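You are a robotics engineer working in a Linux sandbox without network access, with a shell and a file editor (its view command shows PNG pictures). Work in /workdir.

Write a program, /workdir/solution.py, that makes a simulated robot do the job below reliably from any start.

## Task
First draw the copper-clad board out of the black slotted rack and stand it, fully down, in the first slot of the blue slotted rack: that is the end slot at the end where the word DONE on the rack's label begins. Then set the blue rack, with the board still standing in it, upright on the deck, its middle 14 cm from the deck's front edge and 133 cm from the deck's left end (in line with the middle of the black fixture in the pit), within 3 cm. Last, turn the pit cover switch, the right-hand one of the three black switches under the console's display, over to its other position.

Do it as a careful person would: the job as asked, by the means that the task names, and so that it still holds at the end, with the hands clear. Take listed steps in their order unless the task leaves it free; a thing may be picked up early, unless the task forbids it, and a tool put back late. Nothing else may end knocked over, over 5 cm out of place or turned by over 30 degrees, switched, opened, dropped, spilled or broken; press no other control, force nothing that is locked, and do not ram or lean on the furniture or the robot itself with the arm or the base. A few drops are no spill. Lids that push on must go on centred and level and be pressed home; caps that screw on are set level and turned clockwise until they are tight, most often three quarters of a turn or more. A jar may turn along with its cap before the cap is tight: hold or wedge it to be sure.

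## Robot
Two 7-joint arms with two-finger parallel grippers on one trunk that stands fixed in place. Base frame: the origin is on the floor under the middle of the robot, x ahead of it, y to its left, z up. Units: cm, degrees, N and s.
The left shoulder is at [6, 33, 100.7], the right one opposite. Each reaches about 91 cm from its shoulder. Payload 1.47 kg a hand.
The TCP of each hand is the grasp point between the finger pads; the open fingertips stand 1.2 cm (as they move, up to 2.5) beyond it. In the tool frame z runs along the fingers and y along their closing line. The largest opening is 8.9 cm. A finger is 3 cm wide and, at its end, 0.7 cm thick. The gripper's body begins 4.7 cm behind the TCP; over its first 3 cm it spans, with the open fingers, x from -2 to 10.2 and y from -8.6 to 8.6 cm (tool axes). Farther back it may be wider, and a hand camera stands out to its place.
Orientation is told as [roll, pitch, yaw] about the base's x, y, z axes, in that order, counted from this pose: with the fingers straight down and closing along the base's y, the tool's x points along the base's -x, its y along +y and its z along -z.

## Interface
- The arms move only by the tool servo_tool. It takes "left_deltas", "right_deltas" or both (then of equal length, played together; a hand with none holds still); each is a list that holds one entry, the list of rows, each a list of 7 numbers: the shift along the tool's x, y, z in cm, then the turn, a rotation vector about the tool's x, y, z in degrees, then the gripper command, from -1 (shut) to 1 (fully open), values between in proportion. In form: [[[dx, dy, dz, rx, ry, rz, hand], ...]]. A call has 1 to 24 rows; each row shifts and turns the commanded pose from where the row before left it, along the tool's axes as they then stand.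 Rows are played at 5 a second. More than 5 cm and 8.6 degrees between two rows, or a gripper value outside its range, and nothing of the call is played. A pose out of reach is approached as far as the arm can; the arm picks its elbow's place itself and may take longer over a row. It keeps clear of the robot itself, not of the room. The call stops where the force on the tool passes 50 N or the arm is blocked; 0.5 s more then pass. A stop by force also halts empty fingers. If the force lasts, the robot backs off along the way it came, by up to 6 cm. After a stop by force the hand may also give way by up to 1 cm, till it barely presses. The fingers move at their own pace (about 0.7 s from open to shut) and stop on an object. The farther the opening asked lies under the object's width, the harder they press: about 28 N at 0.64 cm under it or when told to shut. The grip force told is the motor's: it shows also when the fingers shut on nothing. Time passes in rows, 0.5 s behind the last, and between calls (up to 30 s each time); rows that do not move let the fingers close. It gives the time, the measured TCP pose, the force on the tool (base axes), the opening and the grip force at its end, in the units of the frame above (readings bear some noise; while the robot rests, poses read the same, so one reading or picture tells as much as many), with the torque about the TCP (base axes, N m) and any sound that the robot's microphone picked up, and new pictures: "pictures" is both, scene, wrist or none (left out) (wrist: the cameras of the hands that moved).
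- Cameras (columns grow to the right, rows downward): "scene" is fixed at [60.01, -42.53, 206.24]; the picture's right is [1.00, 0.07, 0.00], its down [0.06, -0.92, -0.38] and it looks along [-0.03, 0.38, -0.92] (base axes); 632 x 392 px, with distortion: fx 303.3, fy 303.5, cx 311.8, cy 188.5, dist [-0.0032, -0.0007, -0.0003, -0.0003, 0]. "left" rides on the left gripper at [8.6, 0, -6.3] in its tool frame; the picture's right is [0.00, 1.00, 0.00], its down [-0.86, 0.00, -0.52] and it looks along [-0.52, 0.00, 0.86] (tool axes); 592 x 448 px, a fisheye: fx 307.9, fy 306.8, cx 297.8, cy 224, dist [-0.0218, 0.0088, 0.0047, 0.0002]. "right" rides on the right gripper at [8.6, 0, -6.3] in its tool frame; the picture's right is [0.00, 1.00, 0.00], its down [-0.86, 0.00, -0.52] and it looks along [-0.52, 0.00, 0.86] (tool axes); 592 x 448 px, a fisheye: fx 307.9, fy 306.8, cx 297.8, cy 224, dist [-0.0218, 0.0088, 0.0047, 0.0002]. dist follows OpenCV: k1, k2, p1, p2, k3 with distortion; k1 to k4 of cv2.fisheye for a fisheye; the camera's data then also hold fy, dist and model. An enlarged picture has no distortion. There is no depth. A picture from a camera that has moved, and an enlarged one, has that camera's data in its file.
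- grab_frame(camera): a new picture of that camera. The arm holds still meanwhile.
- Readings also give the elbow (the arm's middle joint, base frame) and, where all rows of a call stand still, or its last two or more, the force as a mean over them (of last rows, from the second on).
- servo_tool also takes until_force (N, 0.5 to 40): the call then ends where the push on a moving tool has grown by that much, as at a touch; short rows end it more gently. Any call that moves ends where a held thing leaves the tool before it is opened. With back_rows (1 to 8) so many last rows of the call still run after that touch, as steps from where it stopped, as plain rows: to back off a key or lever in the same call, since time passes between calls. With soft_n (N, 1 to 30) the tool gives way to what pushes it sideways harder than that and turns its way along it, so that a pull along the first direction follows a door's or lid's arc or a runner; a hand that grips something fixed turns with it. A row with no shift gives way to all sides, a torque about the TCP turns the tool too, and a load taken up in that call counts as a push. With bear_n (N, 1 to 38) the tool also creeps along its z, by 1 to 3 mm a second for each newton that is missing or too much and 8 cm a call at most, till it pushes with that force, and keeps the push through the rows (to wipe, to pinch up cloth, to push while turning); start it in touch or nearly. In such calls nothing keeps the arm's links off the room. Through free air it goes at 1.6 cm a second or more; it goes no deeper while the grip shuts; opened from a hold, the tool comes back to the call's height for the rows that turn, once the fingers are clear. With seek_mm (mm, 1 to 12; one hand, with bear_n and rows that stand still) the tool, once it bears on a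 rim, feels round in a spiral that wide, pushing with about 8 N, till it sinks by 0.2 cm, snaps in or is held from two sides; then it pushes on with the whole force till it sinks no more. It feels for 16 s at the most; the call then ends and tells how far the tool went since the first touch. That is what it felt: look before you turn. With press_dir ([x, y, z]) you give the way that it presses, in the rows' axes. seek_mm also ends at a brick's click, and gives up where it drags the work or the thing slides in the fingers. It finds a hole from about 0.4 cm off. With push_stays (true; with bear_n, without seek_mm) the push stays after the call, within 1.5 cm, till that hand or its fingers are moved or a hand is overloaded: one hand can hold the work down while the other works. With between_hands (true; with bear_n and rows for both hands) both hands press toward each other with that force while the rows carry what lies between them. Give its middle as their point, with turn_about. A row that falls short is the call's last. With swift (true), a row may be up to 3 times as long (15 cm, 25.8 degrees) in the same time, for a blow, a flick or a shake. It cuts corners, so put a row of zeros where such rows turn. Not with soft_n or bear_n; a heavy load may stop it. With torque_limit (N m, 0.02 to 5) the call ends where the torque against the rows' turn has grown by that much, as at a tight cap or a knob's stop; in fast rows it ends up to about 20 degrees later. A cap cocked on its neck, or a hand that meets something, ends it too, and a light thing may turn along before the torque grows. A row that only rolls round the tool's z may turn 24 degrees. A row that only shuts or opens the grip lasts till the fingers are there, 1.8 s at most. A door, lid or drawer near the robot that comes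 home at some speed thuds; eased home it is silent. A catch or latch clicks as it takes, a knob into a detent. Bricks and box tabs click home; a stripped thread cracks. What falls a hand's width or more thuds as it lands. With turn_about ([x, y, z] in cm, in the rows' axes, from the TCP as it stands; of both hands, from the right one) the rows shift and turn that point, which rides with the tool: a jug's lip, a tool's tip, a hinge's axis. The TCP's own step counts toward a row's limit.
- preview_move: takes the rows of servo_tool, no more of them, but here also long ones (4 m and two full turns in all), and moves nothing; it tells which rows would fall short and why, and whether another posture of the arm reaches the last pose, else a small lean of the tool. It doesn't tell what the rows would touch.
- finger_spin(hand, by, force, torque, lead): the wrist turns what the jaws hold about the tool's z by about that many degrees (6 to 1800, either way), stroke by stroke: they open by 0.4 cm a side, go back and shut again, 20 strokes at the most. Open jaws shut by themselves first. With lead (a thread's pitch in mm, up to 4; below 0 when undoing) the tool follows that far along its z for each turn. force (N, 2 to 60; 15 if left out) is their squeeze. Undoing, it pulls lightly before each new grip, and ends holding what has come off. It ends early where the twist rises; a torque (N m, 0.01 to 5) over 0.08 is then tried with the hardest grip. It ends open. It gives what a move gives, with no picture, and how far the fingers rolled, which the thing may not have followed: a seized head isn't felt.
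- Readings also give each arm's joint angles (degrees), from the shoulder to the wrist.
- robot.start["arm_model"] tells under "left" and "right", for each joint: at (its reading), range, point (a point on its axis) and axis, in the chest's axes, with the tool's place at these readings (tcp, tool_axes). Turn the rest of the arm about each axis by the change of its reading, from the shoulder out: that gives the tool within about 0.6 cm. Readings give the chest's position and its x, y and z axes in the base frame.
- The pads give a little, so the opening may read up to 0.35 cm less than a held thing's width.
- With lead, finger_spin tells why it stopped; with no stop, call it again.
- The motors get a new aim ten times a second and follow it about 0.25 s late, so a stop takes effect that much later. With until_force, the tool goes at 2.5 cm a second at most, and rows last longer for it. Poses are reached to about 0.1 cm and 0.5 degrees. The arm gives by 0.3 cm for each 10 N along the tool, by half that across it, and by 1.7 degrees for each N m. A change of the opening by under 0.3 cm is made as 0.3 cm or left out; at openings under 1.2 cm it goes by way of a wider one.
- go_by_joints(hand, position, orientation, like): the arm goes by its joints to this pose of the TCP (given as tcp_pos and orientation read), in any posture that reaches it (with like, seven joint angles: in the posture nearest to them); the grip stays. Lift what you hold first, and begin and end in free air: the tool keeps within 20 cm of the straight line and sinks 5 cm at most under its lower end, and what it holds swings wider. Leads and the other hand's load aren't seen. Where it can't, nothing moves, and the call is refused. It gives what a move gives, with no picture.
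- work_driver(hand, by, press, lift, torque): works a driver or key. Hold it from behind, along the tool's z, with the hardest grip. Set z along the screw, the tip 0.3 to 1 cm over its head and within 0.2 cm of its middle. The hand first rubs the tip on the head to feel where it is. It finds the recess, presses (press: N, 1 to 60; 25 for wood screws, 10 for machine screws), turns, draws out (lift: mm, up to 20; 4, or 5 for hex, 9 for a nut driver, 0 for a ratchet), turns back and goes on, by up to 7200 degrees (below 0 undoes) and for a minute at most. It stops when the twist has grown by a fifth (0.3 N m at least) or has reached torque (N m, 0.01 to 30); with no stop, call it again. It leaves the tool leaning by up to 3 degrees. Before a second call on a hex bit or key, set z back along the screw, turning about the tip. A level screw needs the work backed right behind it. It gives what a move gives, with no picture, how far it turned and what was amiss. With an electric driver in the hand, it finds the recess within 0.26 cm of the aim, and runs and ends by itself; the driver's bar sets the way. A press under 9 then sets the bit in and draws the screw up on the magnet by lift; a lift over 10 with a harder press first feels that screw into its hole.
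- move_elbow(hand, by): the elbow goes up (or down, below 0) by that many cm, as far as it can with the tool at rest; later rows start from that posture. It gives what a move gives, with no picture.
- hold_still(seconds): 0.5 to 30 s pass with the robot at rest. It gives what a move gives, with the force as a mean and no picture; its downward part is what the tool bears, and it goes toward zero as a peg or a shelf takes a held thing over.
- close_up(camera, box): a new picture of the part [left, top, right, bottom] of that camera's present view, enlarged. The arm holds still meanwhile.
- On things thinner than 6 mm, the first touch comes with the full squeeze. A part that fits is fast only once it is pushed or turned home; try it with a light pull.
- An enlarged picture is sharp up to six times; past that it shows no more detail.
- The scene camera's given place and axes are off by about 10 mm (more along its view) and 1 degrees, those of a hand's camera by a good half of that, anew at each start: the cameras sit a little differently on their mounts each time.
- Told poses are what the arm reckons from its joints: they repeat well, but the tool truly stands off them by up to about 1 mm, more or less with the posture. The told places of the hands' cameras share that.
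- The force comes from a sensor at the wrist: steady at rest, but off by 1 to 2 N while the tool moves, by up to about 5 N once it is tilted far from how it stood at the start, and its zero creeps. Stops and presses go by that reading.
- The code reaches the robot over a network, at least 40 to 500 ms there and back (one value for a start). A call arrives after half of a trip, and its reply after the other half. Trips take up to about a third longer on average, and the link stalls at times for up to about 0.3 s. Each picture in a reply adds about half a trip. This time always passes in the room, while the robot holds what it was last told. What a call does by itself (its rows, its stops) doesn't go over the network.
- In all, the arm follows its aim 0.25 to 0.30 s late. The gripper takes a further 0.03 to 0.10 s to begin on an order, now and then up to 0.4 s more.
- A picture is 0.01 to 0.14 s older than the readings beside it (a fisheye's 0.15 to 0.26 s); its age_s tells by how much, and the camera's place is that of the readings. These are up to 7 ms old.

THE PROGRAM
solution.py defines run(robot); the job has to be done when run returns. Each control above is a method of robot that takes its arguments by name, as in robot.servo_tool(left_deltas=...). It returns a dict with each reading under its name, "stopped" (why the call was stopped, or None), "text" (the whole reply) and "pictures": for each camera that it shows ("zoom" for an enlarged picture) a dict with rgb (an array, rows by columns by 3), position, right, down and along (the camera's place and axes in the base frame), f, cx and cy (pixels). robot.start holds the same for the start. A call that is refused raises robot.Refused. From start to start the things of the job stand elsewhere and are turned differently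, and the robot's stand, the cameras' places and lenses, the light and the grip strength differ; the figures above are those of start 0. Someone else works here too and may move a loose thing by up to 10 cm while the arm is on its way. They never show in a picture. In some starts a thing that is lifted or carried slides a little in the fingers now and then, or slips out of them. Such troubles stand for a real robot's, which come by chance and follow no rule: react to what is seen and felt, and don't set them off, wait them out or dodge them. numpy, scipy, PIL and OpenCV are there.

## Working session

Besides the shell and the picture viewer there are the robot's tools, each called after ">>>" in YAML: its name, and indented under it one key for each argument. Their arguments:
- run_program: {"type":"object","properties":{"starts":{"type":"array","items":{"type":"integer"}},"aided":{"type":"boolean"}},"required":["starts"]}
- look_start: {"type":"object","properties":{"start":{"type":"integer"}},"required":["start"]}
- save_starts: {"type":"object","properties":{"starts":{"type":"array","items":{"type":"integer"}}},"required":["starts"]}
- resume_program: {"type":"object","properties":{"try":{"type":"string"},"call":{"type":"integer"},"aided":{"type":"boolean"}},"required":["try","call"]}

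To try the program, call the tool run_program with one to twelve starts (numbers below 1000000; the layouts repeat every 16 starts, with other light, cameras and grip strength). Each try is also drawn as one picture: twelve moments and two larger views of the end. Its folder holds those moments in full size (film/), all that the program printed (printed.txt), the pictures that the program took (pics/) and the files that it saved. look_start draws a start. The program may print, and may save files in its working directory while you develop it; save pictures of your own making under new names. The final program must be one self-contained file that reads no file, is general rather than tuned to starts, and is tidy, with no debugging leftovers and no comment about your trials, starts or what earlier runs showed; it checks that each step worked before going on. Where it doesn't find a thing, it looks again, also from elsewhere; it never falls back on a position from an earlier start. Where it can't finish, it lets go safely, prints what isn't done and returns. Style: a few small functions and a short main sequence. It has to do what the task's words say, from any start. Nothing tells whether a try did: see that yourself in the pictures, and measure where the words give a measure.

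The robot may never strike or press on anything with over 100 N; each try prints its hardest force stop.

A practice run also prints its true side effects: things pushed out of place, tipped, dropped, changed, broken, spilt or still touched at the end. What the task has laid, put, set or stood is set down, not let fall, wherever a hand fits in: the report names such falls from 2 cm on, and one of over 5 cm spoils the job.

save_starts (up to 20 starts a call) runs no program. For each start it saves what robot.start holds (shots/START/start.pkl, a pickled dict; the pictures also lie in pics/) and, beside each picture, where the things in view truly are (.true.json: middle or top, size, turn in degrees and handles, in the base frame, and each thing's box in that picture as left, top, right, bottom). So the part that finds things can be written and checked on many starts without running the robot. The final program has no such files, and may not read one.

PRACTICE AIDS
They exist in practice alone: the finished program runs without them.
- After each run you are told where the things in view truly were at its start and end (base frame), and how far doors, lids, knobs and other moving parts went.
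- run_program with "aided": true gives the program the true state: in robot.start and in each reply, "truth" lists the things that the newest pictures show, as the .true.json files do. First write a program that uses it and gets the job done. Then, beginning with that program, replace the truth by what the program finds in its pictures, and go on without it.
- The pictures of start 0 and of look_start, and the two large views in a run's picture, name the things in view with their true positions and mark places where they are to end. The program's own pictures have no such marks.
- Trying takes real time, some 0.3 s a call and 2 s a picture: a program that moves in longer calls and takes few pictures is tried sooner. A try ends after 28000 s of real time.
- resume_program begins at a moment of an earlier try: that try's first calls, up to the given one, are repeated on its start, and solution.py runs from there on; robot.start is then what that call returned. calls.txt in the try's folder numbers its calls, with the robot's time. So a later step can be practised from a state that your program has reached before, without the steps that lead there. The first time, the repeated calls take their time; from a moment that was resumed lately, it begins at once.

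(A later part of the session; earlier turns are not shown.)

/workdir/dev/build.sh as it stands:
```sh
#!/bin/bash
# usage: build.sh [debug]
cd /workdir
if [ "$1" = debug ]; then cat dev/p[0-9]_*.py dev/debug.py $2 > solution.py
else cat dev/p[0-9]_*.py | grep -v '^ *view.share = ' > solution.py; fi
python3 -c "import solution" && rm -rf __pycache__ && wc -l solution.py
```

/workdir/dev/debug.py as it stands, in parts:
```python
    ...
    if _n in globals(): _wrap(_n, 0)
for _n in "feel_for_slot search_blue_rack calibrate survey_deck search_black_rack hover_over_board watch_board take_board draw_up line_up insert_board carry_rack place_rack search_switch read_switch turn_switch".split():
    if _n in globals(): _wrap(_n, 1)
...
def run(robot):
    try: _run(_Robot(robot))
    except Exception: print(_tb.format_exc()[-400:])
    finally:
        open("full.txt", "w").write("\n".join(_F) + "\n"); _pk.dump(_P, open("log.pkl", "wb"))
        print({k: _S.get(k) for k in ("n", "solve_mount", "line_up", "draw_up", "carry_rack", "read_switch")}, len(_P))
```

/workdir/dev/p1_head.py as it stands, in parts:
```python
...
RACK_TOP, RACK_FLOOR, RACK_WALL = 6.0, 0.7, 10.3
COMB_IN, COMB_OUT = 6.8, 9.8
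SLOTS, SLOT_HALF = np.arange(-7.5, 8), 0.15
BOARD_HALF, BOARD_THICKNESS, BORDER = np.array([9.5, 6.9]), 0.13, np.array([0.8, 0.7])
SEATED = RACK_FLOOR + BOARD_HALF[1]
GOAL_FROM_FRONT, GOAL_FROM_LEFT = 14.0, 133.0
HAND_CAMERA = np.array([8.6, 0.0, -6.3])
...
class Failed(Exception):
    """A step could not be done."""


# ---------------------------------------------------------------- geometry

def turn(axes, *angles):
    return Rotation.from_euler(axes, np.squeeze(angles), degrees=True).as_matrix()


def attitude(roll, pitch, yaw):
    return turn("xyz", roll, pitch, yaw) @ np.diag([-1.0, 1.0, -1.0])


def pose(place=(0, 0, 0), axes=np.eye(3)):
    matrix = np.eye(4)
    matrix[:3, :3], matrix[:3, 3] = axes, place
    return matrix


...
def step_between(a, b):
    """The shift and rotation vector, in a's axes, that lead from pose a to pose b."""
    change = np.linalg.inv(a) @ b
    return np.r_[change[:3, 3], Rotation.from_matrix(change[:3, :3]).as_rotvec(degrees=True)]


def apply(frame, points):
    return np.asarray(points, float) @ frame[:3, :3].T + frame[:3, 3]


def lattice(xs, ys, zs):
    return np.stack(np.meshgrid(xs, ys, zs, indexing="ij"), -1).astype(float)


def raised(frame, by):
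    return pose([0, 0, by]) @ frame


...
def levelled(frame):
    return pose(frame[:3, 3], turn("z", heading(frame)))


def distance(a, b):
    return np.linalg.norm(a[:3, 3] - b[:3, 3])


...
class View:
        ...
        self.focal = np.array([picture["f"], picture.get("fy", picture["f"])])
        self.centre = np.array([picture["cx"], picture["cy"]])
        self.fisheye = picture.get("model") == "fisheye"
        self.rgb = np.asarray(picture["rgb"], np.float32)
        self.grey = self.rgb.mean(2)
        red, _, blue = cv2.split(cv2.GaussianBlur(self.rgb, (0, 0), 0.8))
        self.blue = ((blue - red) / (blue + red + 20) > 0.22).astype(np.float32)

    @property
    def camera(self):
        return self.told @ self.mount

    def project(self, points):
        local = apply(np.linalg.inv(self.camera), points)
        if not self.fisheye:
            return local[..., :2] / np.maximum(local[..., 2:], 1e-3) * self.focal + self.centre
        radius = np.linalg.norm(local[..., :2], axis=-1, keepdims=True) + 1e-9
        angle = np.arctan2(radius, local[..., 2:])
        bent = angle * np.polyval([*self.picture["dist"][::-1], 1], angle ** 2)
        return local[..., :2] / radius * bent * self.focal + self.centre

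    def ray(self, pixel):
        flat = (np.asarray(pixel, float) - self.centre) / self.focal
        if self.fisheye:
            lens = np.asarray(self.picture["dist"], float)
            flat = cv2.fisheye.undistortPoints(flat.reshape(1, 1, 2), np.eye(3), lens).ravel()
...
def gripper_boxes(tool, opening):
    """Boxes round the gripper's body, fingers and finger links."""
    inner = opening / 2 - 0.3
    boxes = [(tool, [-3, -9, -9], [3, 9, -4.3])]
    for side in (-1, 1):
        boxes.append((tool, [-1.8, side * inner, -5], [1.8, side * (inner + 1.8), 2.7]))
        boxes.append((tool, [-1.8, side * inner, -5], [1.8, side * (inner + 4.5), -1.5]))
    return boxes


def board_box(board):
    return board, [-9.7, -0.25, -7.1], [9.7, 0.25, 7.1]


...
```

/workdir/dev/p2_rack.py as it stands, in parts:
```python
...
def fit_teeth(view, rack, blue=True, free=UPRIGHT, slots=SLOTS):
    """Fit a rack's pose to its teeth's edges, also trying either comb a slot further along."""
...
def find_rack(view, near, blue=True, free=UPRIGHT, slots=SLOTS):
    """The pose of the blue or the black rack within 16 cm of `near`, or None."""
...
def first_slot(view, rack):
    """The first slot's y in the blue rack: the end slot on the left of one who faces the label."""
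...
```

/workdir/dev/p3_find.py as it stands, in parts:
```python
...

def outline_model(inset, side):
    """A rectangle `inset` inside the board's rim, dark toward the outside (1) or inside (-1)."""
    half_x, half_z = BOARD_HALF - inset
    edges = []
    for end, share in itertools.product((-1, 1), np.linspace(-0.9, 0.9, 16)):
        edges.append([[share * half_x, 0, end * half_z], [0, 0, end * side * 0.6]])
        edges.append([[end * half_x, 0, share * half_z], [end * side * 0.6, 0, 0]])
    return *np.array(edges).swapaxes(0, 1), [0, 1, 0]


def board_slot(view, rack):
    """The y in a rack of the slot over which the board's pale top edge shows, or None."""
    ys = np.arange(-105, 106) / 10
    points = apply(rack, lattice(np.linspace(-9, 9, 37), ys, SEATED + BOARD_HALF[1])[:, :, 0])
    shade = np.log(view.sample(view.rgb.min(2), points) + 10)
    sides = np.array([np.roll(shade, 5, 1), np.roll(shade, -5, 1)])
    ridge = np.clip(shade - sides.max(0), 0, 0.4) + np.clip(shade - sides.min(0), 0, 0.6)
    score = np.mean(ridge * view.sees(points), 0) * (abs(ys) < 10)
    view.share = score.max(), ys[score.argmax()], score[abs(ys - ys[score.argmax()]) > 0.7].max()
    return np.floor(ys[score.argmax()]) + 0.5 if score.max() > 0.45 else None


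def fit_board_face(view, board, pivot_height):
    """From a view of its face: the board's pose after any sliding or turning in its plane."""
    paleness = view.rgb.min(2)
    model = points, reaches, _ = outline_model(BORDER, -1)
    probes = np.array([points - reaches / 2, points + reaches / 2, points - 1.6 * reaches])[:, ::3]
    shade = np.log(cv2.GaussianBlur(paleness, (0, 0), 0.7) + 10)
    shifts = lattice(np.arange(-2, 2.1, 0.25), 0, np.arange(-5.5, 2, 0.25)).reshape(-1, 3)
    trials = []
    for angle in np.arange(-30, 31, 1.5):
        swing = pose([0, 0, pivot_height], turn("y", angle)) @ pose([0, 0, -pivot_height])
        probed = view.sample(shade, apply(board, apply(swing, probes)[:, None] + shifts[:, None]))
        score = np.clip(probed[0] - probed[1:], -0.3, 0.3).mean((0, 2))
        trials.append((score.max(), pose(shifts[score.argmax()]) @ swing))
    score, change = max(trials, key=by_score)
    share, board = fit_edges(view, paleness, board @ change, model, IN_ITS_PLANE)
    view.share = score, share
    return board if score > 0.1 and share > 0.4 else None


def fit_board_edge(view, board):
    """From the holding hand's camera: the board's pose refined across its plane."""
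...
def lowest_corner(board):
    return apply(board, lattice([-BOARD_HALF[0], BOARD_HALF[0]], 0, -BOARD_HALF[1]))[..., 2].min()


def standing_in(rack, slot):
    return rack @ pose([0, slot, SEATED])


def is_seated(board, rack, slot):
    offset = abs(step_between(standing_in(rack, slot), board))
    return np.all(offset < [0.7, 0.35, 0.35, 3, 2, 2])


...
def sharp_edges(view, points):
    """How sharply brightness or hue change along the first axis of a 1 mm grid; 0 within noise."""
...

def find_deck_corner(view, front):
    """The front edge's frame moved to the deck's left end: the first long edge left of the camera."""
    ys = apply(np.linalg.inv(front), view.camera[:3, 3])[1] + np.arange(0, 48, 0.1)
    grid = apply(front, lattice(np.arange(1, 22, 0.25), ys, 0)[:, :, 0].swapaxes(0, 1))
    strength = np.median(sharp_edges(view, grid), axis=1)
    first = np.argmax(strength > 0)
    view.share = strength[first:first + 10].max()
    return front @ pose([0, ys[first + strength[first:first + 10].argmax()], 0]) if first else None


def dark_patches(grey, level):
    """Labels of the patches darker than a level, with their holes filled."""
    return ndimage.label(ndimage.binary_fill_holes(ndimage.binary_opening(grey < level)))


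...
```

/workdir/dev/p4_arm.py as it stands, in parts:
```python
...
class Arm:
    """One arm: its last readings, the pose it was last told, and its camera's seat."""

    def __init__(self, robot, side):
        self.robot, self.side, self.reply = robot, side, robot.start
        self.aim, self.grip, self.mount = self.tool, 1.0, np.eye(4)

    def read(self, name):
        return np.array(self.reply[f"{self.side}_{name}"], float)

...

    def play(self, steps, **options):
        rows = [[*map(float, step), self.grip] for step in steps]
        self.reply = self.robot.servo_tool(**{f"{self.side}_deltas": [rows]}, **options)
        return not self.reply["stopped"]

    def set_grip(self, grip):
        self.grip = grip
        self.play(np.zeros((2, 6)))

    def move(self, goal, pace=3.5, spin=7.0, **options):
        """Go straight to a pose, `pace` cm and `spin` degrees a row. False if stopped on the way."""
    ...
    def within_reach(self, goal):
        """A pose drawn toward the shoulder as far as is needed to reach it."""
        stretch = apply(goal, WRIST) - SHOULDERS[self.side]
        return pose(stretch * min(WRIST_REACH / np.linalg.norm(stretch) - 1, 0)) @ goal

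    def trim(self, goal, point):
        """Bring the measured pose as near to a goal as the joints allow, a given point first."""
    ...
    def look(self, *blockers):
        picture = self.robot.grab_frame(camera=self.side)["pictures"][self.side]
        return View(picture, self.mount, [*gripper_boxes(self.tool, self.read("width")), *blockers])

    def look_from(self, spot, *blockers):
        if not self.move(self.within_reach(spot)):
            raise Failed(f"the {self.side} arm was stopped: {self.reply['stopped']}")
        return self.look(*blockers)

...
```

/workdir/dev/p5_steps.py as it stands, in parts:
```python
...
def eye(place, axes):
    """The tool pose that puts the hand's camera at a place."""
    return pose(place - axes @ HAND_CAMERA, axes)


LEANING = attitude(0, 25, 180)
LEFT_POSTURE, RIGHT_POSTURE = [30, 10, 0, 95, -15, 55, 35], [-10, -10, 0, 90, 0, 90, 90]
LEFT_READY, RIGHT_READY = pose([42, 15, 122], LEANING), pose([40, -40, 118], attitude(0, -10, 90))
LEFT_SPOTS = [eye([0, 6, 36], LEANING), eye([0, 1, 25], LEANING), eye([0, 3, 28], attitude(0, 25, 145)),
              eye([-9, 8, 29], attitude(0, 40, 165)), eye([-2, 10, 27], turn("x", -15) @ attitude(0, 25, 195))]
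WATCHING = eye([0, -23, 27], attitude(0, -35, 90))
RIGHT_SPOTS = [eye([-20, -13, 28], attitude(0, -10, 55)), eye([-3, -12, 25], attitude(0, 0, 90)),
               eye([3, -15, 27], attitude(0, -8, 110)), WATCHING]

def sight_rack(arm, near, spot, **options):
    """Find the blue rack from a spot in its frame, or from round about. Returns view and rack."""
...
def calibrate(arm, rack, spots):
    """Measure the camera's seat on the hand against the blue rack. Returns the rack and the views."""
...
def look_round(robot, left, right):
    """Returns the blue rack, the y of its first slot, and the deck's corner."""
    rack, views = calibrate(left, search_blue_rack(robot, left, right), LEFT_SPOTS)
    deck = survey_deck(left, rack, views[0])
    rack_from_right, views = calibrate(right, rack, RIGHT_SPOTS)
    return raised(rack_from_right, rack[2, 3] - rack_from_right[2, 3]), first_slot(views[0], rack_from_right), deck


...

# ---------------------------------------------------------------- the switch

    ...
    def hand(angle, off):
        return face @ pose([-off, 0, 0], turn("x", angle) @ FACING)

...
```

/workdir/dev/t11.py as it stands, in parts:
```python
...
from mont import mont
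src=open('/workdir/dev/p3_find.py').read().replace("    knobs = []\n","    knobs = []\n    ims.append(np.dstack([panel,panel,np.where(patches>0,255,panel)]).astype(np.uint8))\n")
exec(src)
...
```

```bash
cd /workdir/dev && mkdir -p old1 && cp p[0-9]_*.py debug.py old1/ && python3 - <<'E'
import re
def sub(f, a, b):
    t=open(f).read(); assert t.count(a)==1, (f,a,t.count(a)); open(f,'w').write(t.replace(a,b))
def between(f, a, b, new):
    t=open(f).read(); i=t.index(a); j=t.index(b,i); open(f,'w').write(t[:i]+new+t[j:])

sub('p1_head.py','''    """A step could not be done."""
''','''    """A step could not be done."""


class EmptyHanded(Failed):
    """The fingers missed the board, or lost it."""
''')
sub('p1_head.py','''    inner = opening / 2 - 0.3
''','''    inner, tip = opening / 2 - 0.3, 2.7 - 0.015 * opening ** 2
''')
sub('p1_head.py','side * (inner + 1.8), 2.7]','side * (inner + 1.8), tip]')
sub('p1_head.py','SEATED = RACK_FLOOR + BOARD_HALF[1]\n','SEATED, GRASP_HEIGHT, CLEARANCE = RACK_FLOOR + BOARD_HALF[1], 4.2, 2.0\n')

between('p3_find.py','def outline_model','def board_slot','''def border_model():
    """The line where the board's pale border meets its darker copper."""
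    half_x, half_z = BOARD_HALF - BORDER
    edges = []
    for end, share in itertools.product((-1, 1), np.linspace(-0.9, 0.9, 16)):
        edges.append([[share * half_x, 0, end * half_z], [0, 0, -end * 0.6]])
        edges.append([[end * half_x, 0, share * half_z], [-end * 0.6, 0, 0]])
    return *np.array(edges).swapaxes(0, 1), [0, 1, 0]


''')
sub('p3_find.py','def fit_board_face(view, board, pivot_height):','def fit_board_face(view, board):')
sub('p3_find.py','outline_model(BORDER, -1)','border_model()')
sub('p3_find.py','pose([0, 0, pivot_height], turn("y", angle)) @ pose([0, 0, -pivot_height])','pose([0, 0, GRASP_HEIGHT], turn("y", angle)) @ pose([0, 0, -GRASP_HEIGHT])')
sub('p3_find.py','score > 0.1 and share > 0.4','score > 0.08 and share > 0.3')
between('p3_find.py','def find_deck_corner','def dark_patches','''def find_deck_corner(view, front):
    """The front edge's frame moved to where that edge ends at the first long edge across it, or None."""
    ys = step_between(front, view.camera)[1] + np.arange(0, 48, 0.1)
    grid = apply(front, lattice(np.arange(1, 26, 0.25), ys, 0)[:, :, 0].swapaxes(0, 1))
    strength = np.percentile(sharp_edges(view, grid), 60, axis=1)
    first = np.argmax(strength > 0)
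    corner = front @ pose([0, ys[first + strength[first:first + 10].argmax()], 0])
    grid = apply(corner, lattice(np.arange(-4, 4, 0.1), np.arange(-4, 4.1, 0.25), 0)[:, :, 0])
    rim = sharp_edges(view, grid)[32:48].max(0)
    view.share = strength[first:first + 10].max(), rim[:12].mean(), rim[-12:].mean()
    return corner if first and rim[:12].mean() > 2 * rim[-12:].mean() else None


''')

sub('p4_arm.py','''    """One arm: its last readings, the pose it was last told, and its camera's seat."""''','''    """One arm: its last readings, the pose it was last told, its camera's seat and its hold."""''')
sub('p4_arm.py','''        self.aim, self.grip, self.mount = self.tool, 1.0, np.eye(4)
''','''        self.aim, self.grip, self.mount, self.hold = self.tool, 1.0, np.eye(4), np.eye(4)
''')
sub('p4_arm.py','''    def play(self''','''    @property
    def load(self):
        """The pose of the thing in the hand."""
        return self.tool @ self.hold

    @load.setter
    def load(self, seen):
        self.hold = np.linalg.inv(self.tool) @ seen

    def play(self''')

sub('p5_steps.py','''    return pose(place - axes @ HAND_CAMERA, axes)

''','''    return pose(place - axes @ HAND_CAMERA, axes)


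def watching(slot):
    """The right hand's spot, in the blue rack's frame, that shows the face of a board at a slot."""
    return eye([0, slot - 30.5, 27], attitude(0, -35, 90))

''')
sub('p5_steps.py','WATCHING = eye([0, -23, 27], attitude(0, -35, 90))\n','')
sub('p5_steps.py','attitude(0, -8, 110)), WATCHING]','attitude(0, -8, 110)), watching(SLOTS[-1])]')
between('p5_steps.py','    rack_from_right, views = calibrate','# ---------------------------------------------------------------- the switch','''    rack, views = calibrate(right, rack, RIGHT_SPOTS)
    return rack, first_slot(views[0], rack), deck


# ---------------------------------------------------------------- the board

BOARD_GRASP, ABOVE_BOARD = pose([0, 0, GRASP_HEIGHT], LEANING), pose([0, 0, 12], LEANING)


def search_black_rack(left, blue_rack, deck):
    for leftward in (27, 42, 20, 57):
        near = pose(blue_rack[:3, 3] + leftward * deck[:3, 1], deck[:3, :3])
        rack = find_rack(left.look_from(near @ eye([4, 0, 33], LEANING)), near, blue=False)
        if rack is not None:
            return rack
    raise Failed("the black rack was not found")


def hover_over_board(left, rack):
    """Look down on the black rack till the board shows right under the hand. Returns rack and slot."""
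    guesses = itertools.cycle(SLOTS[::-5])
    slot, left.grip = next(guesses), -0.4
    for _ in range(10):
        board = standing_in(rack, slot)
        view = left.look_from(board @ ABOVE_BOARD, board_box(board))
        found = find_rack(view, rack, blue=False)
        rack = rack if found is None else found
        view.blockers.pop()
        slot = board_slot(view, rack)
        if slot is None or found is None:
            slot = next(guesses)
        elif distance(board, standing_in(rack, slot)) < 0.5:
            return rack, slot
    raise Failed("no board shows in the black rack")


def take_board(left, board):
    left.move(board @ ABOVE_BOARD)
    if not left.move(board @ BOARD_GRASP, 0.5, until_force=4):
        raise EmptyHanded
    left.set_grip(-1)
    if not BOARD_THICKNESS / 2 < left.read("width") < 3 * BOARD_THICKNESS:
        raise EmptyHanded
    left.hold = np.linalg.inv(BOARD_GRASP)


def sight_board(right, rack, expected):
    """The board's pose as the right hand's camera sees it against the blue rack, or None."""
    spot = right.aim
    for aside in ([0, 0, 0], [-4, -1, 0], [0, -2, 3], [0, 0, 0]):
        view = right.look_from(pose(aside) @ spot)
        share, seen = fit_teeth(view, rack)
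        if share > 0.6 and np.all(abs(step_between(rack, seen)[:3]) < [0.8, 0.5, 0.8]):
            view.told = rack @ np.linalg.inv(seen) @ view.told
        board = fit_board_face(view, expected)
        if board is not None:
            return board
    return None


def check_hold(left, right, rack):
    """See how the board now sits in the left hand."""
    if left.read("width") < BOARD_THICKNESS / 2:
        raise EmptyHanded
    board = sight_board(right, rack, left.load)
    if board is None:
        raise Failed("the board does not show in the hand")
    left.load = board


def draw_up(left, right, rack):
    """Raise the board till it is seen to be clear of the racks' teeth."""
    height = rack[2, 3] + RACK_TOP + CLEARANCE
    for _ in range(5):
        left.move(raised(left.aim, height - lowest_corner(left.load)), 0.6)
        check_hold(left, right, rack)
        if lowest_corner(left.load) > height - 0.6:
            return
    raise Failed("the board does not come out of its slot")


def inspect(left, right, rack, slot):
    """Check the hold on the board with both hands' cameras. Returns the blue rack as it stands now."""
    view = left.look(board_box(left.load))
    left.load = fit_board_edge(view, left.load)
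    found = find_rack(view, rack)
    rack = sight_rack(right, rack, watching(slot))[1] if found is None else found
    spot = rack @ watching(slot)
    if distance(right.aim, spot) > 1 and distance(left.aim, spot) > 19:
        right.move(spot)
    check_hold(left, right, rack)
    return rack


def over_slot(left, rack, slot, gap=CLEARANCE):
    """The tool pose that holds the board's foot a gap above a slot's mouth."""
    return rack @ pose([0, slot, RACK_TOP + gap + BOARD_HALF[1]]) @ np.linalg.inv(left.hold)


def line_up(left, right, rack, slot):
    """Bring the board above a slot of the blue rack. Returns the rack as seen last."""
    for _ in range(8):
        aimed_at = over_slot(left, rack, slot)
        if not left.move(aimed_at, 0.5, 2.0, until_force=2.5):
            draw_up(left, right, rack)
            continue
        rack = inspect(left, right, rack, slot)
        if np.all(abs(step_between(aimed_at, over_slot(left, rack, slot))) < [0.5] * 3 + [1.2] * 3):
            return rack
    raise Failed("the board could not be brought over the slot")


def feel_for_slot(left, rack, slot):
    """Dip the board's foot at the slot, and a little to either side, till it meets no tooth."""
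    left.move(over_slot(left, rack, slot, 0.7), 0.3, until_force=2.5)
    for y in slot + np.array([0, 0.07, -0.07, 0.14, -0.14, 0.21, -0.21]):
        left.trim(over_slot(left, rack, y, 0.6), apply(rack, [0, y, RACK_TOP]))
        if left.move(raised(left.aim, -1.4), 0.12, until_force=2.5):
            return True
        left.move(raised(left.aim, 0.6), 0.3)
    return False


def insert_board(left, right, rack, slot):
    """Bring the board over and lower it till it is seen on the slot's floor. Returns the rack."""
    for _ in range(4):
        draw_up(left, right, rack)
        rack = line_up(left, right, rack, slot)
        if feel_for_slot(left, rack, slot):
            depth = lowest_corner(left.load) - rack[2, 3] - RACK_FLOOR
            left.move(raised(left.aim, -depth - 0.2), 0.3, until_force=4)
            rack = inspect(left, right, rack, slot)
            if is_seated(left.load, rack, slot):
                return rack
    raise Failed("the board does not go into the slot")


def board_stands(right, rack, slot):
    right.move(rack @ watching(slot))
    board = sight_board(right, rack, standing_in(rack, slot))
    return board is not None and is_seated(board, rack, slot)


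def move_board(left, right, rack, slot, deck):
    """Returns the blue rack once the board is seen to stand in its slot, free of the hand."""
    right.move(rack @ watching(slot))
    for _ in range(4):
        home = hover_over_board(left, search_black_rack(left, rack, deck))
        try:
            take_board(left, standing_in(*home))
            rack = insert_board(left, right, rack, slot)
        except EmptyHanded:
            print("The board is not in the hand; looking for it.")
        except Failed:
            if lowest_corner(left.load) > rack[2, 3] + RACK_TOP:
                feel_for_slot(left, *home)
            raise
        left.set_grip(-0.4)
        left.move(raised(left.aim, 8))
        left.grip = 1.0
        left.move(left.within_reach(rack @ pose([-4, 30, 32], LEANING)))
        if board_stands(right, rack, slot):
            return rack
    raise Failed("the fingers keep losing the board")


# ---------------------------------------------------------------- the blue rack

COMB_GRASP, ABOVE_COMB = pose([-8.5, 0.5, 3.7], attitude(0, 0, 90)), pose([-6, -3, 22], attitude(0, 0, 90))


def carry_rack(right, rack, goal):
    """Take the rack by its near comb and carry it low, first out and then along the deck.
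    Returns roughly where it was left."""
    right.move(raised(rack @ COMB_GRASP, 13))
    if right.move(rack @ COMB_GRASP, 0.5, until_force=5):
        right.set_grip(-1)
        if abs(right.read("width") - (RACK_WALL - COMB_IN)) < 0.6:
            right.move(raised(right.aim, 1.5), 0.4)
            for station in (goal @ pose([0, step_between(goal, rack)[1], 0]), goal):
                if not right.move(raised(station, 1.5) @ COMB_GRASP, 0.5, 3.0, until_force=4):
                    break
            rack = levelled(right.aim @ np.linalg.inv(COMB_GRASP))
            right.move(raised(right.aim, -1.6), 0.2, until_force=8)
        right.set_grip(0.5)
    right.move(raised(right.aim, 8), 1.5)
    return raised(rack, goal[2, 3] - rack[2, 3])


def place_rack(right, rack, slot, deck):
    right.grip = 0.5
    for _ in range(8):
        _, rack = sight_rack(right, rack, ABOVE_COMB, slots=SLOTS[SLOTS != slot])
        goal = deck @ pose([GOAL_FROM_FRONT, -GOAL_FROM_LEFT, rack[2, 3] - deck[2, 3]])
        if distance(rack, goal) < 1:
            if not board_stands(right, rack, slot):
                raise Failed("the board no longer stands in the blue rack")
            return
        rack = carry_rack(right, rack, goal)
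    raise Failed("the blue rack did not get to its place")


''')
sub('debug.py','hover_over_board watch_board take_board','hover_over_board sight_board board_stands move_board take_board')
sub('debug.py','"line_up", "draw_up", "carry_rack"','"take_board", "line_up", "draw_up", "carry_rack"')
E
./build.sh debug
```

```text
1016 solution.py
```

```bash
cd /workdir/dev && python3 - <<'E'
def sub(f, a, b):
    t=open(f).read(); assert t.count(a)==1, (f,a,t.count(a)); open(f,'w').write(t.replace(a,b))
sub('p5_steps.py','''    left.move(over_slot(left, rack, slot, 0.7), 0.3, until_force=2.5)
''','''    if not left.move(over_slot(left, rack, slot, 0.7), 0.3, until_force=2.5):
        return False
''')
E
cat > ed.py <<'E'
def sub(f, a, b):
    f='/workdir/dev/'+f; t=open(f).read(); assert t.count(a)==1, (f,a,t.count(a)); open(f,'w').write(t.replace(a,b))
def between(f, a, b, new):
    f='/workdir/dev/'+f; t=open(f).read(); i=t.index(a); j=t.index(b,i); open(f,'w').write(t[:i]+new+t[j:])
E
./build.sh debug
```

```text
1017 solution.py
```

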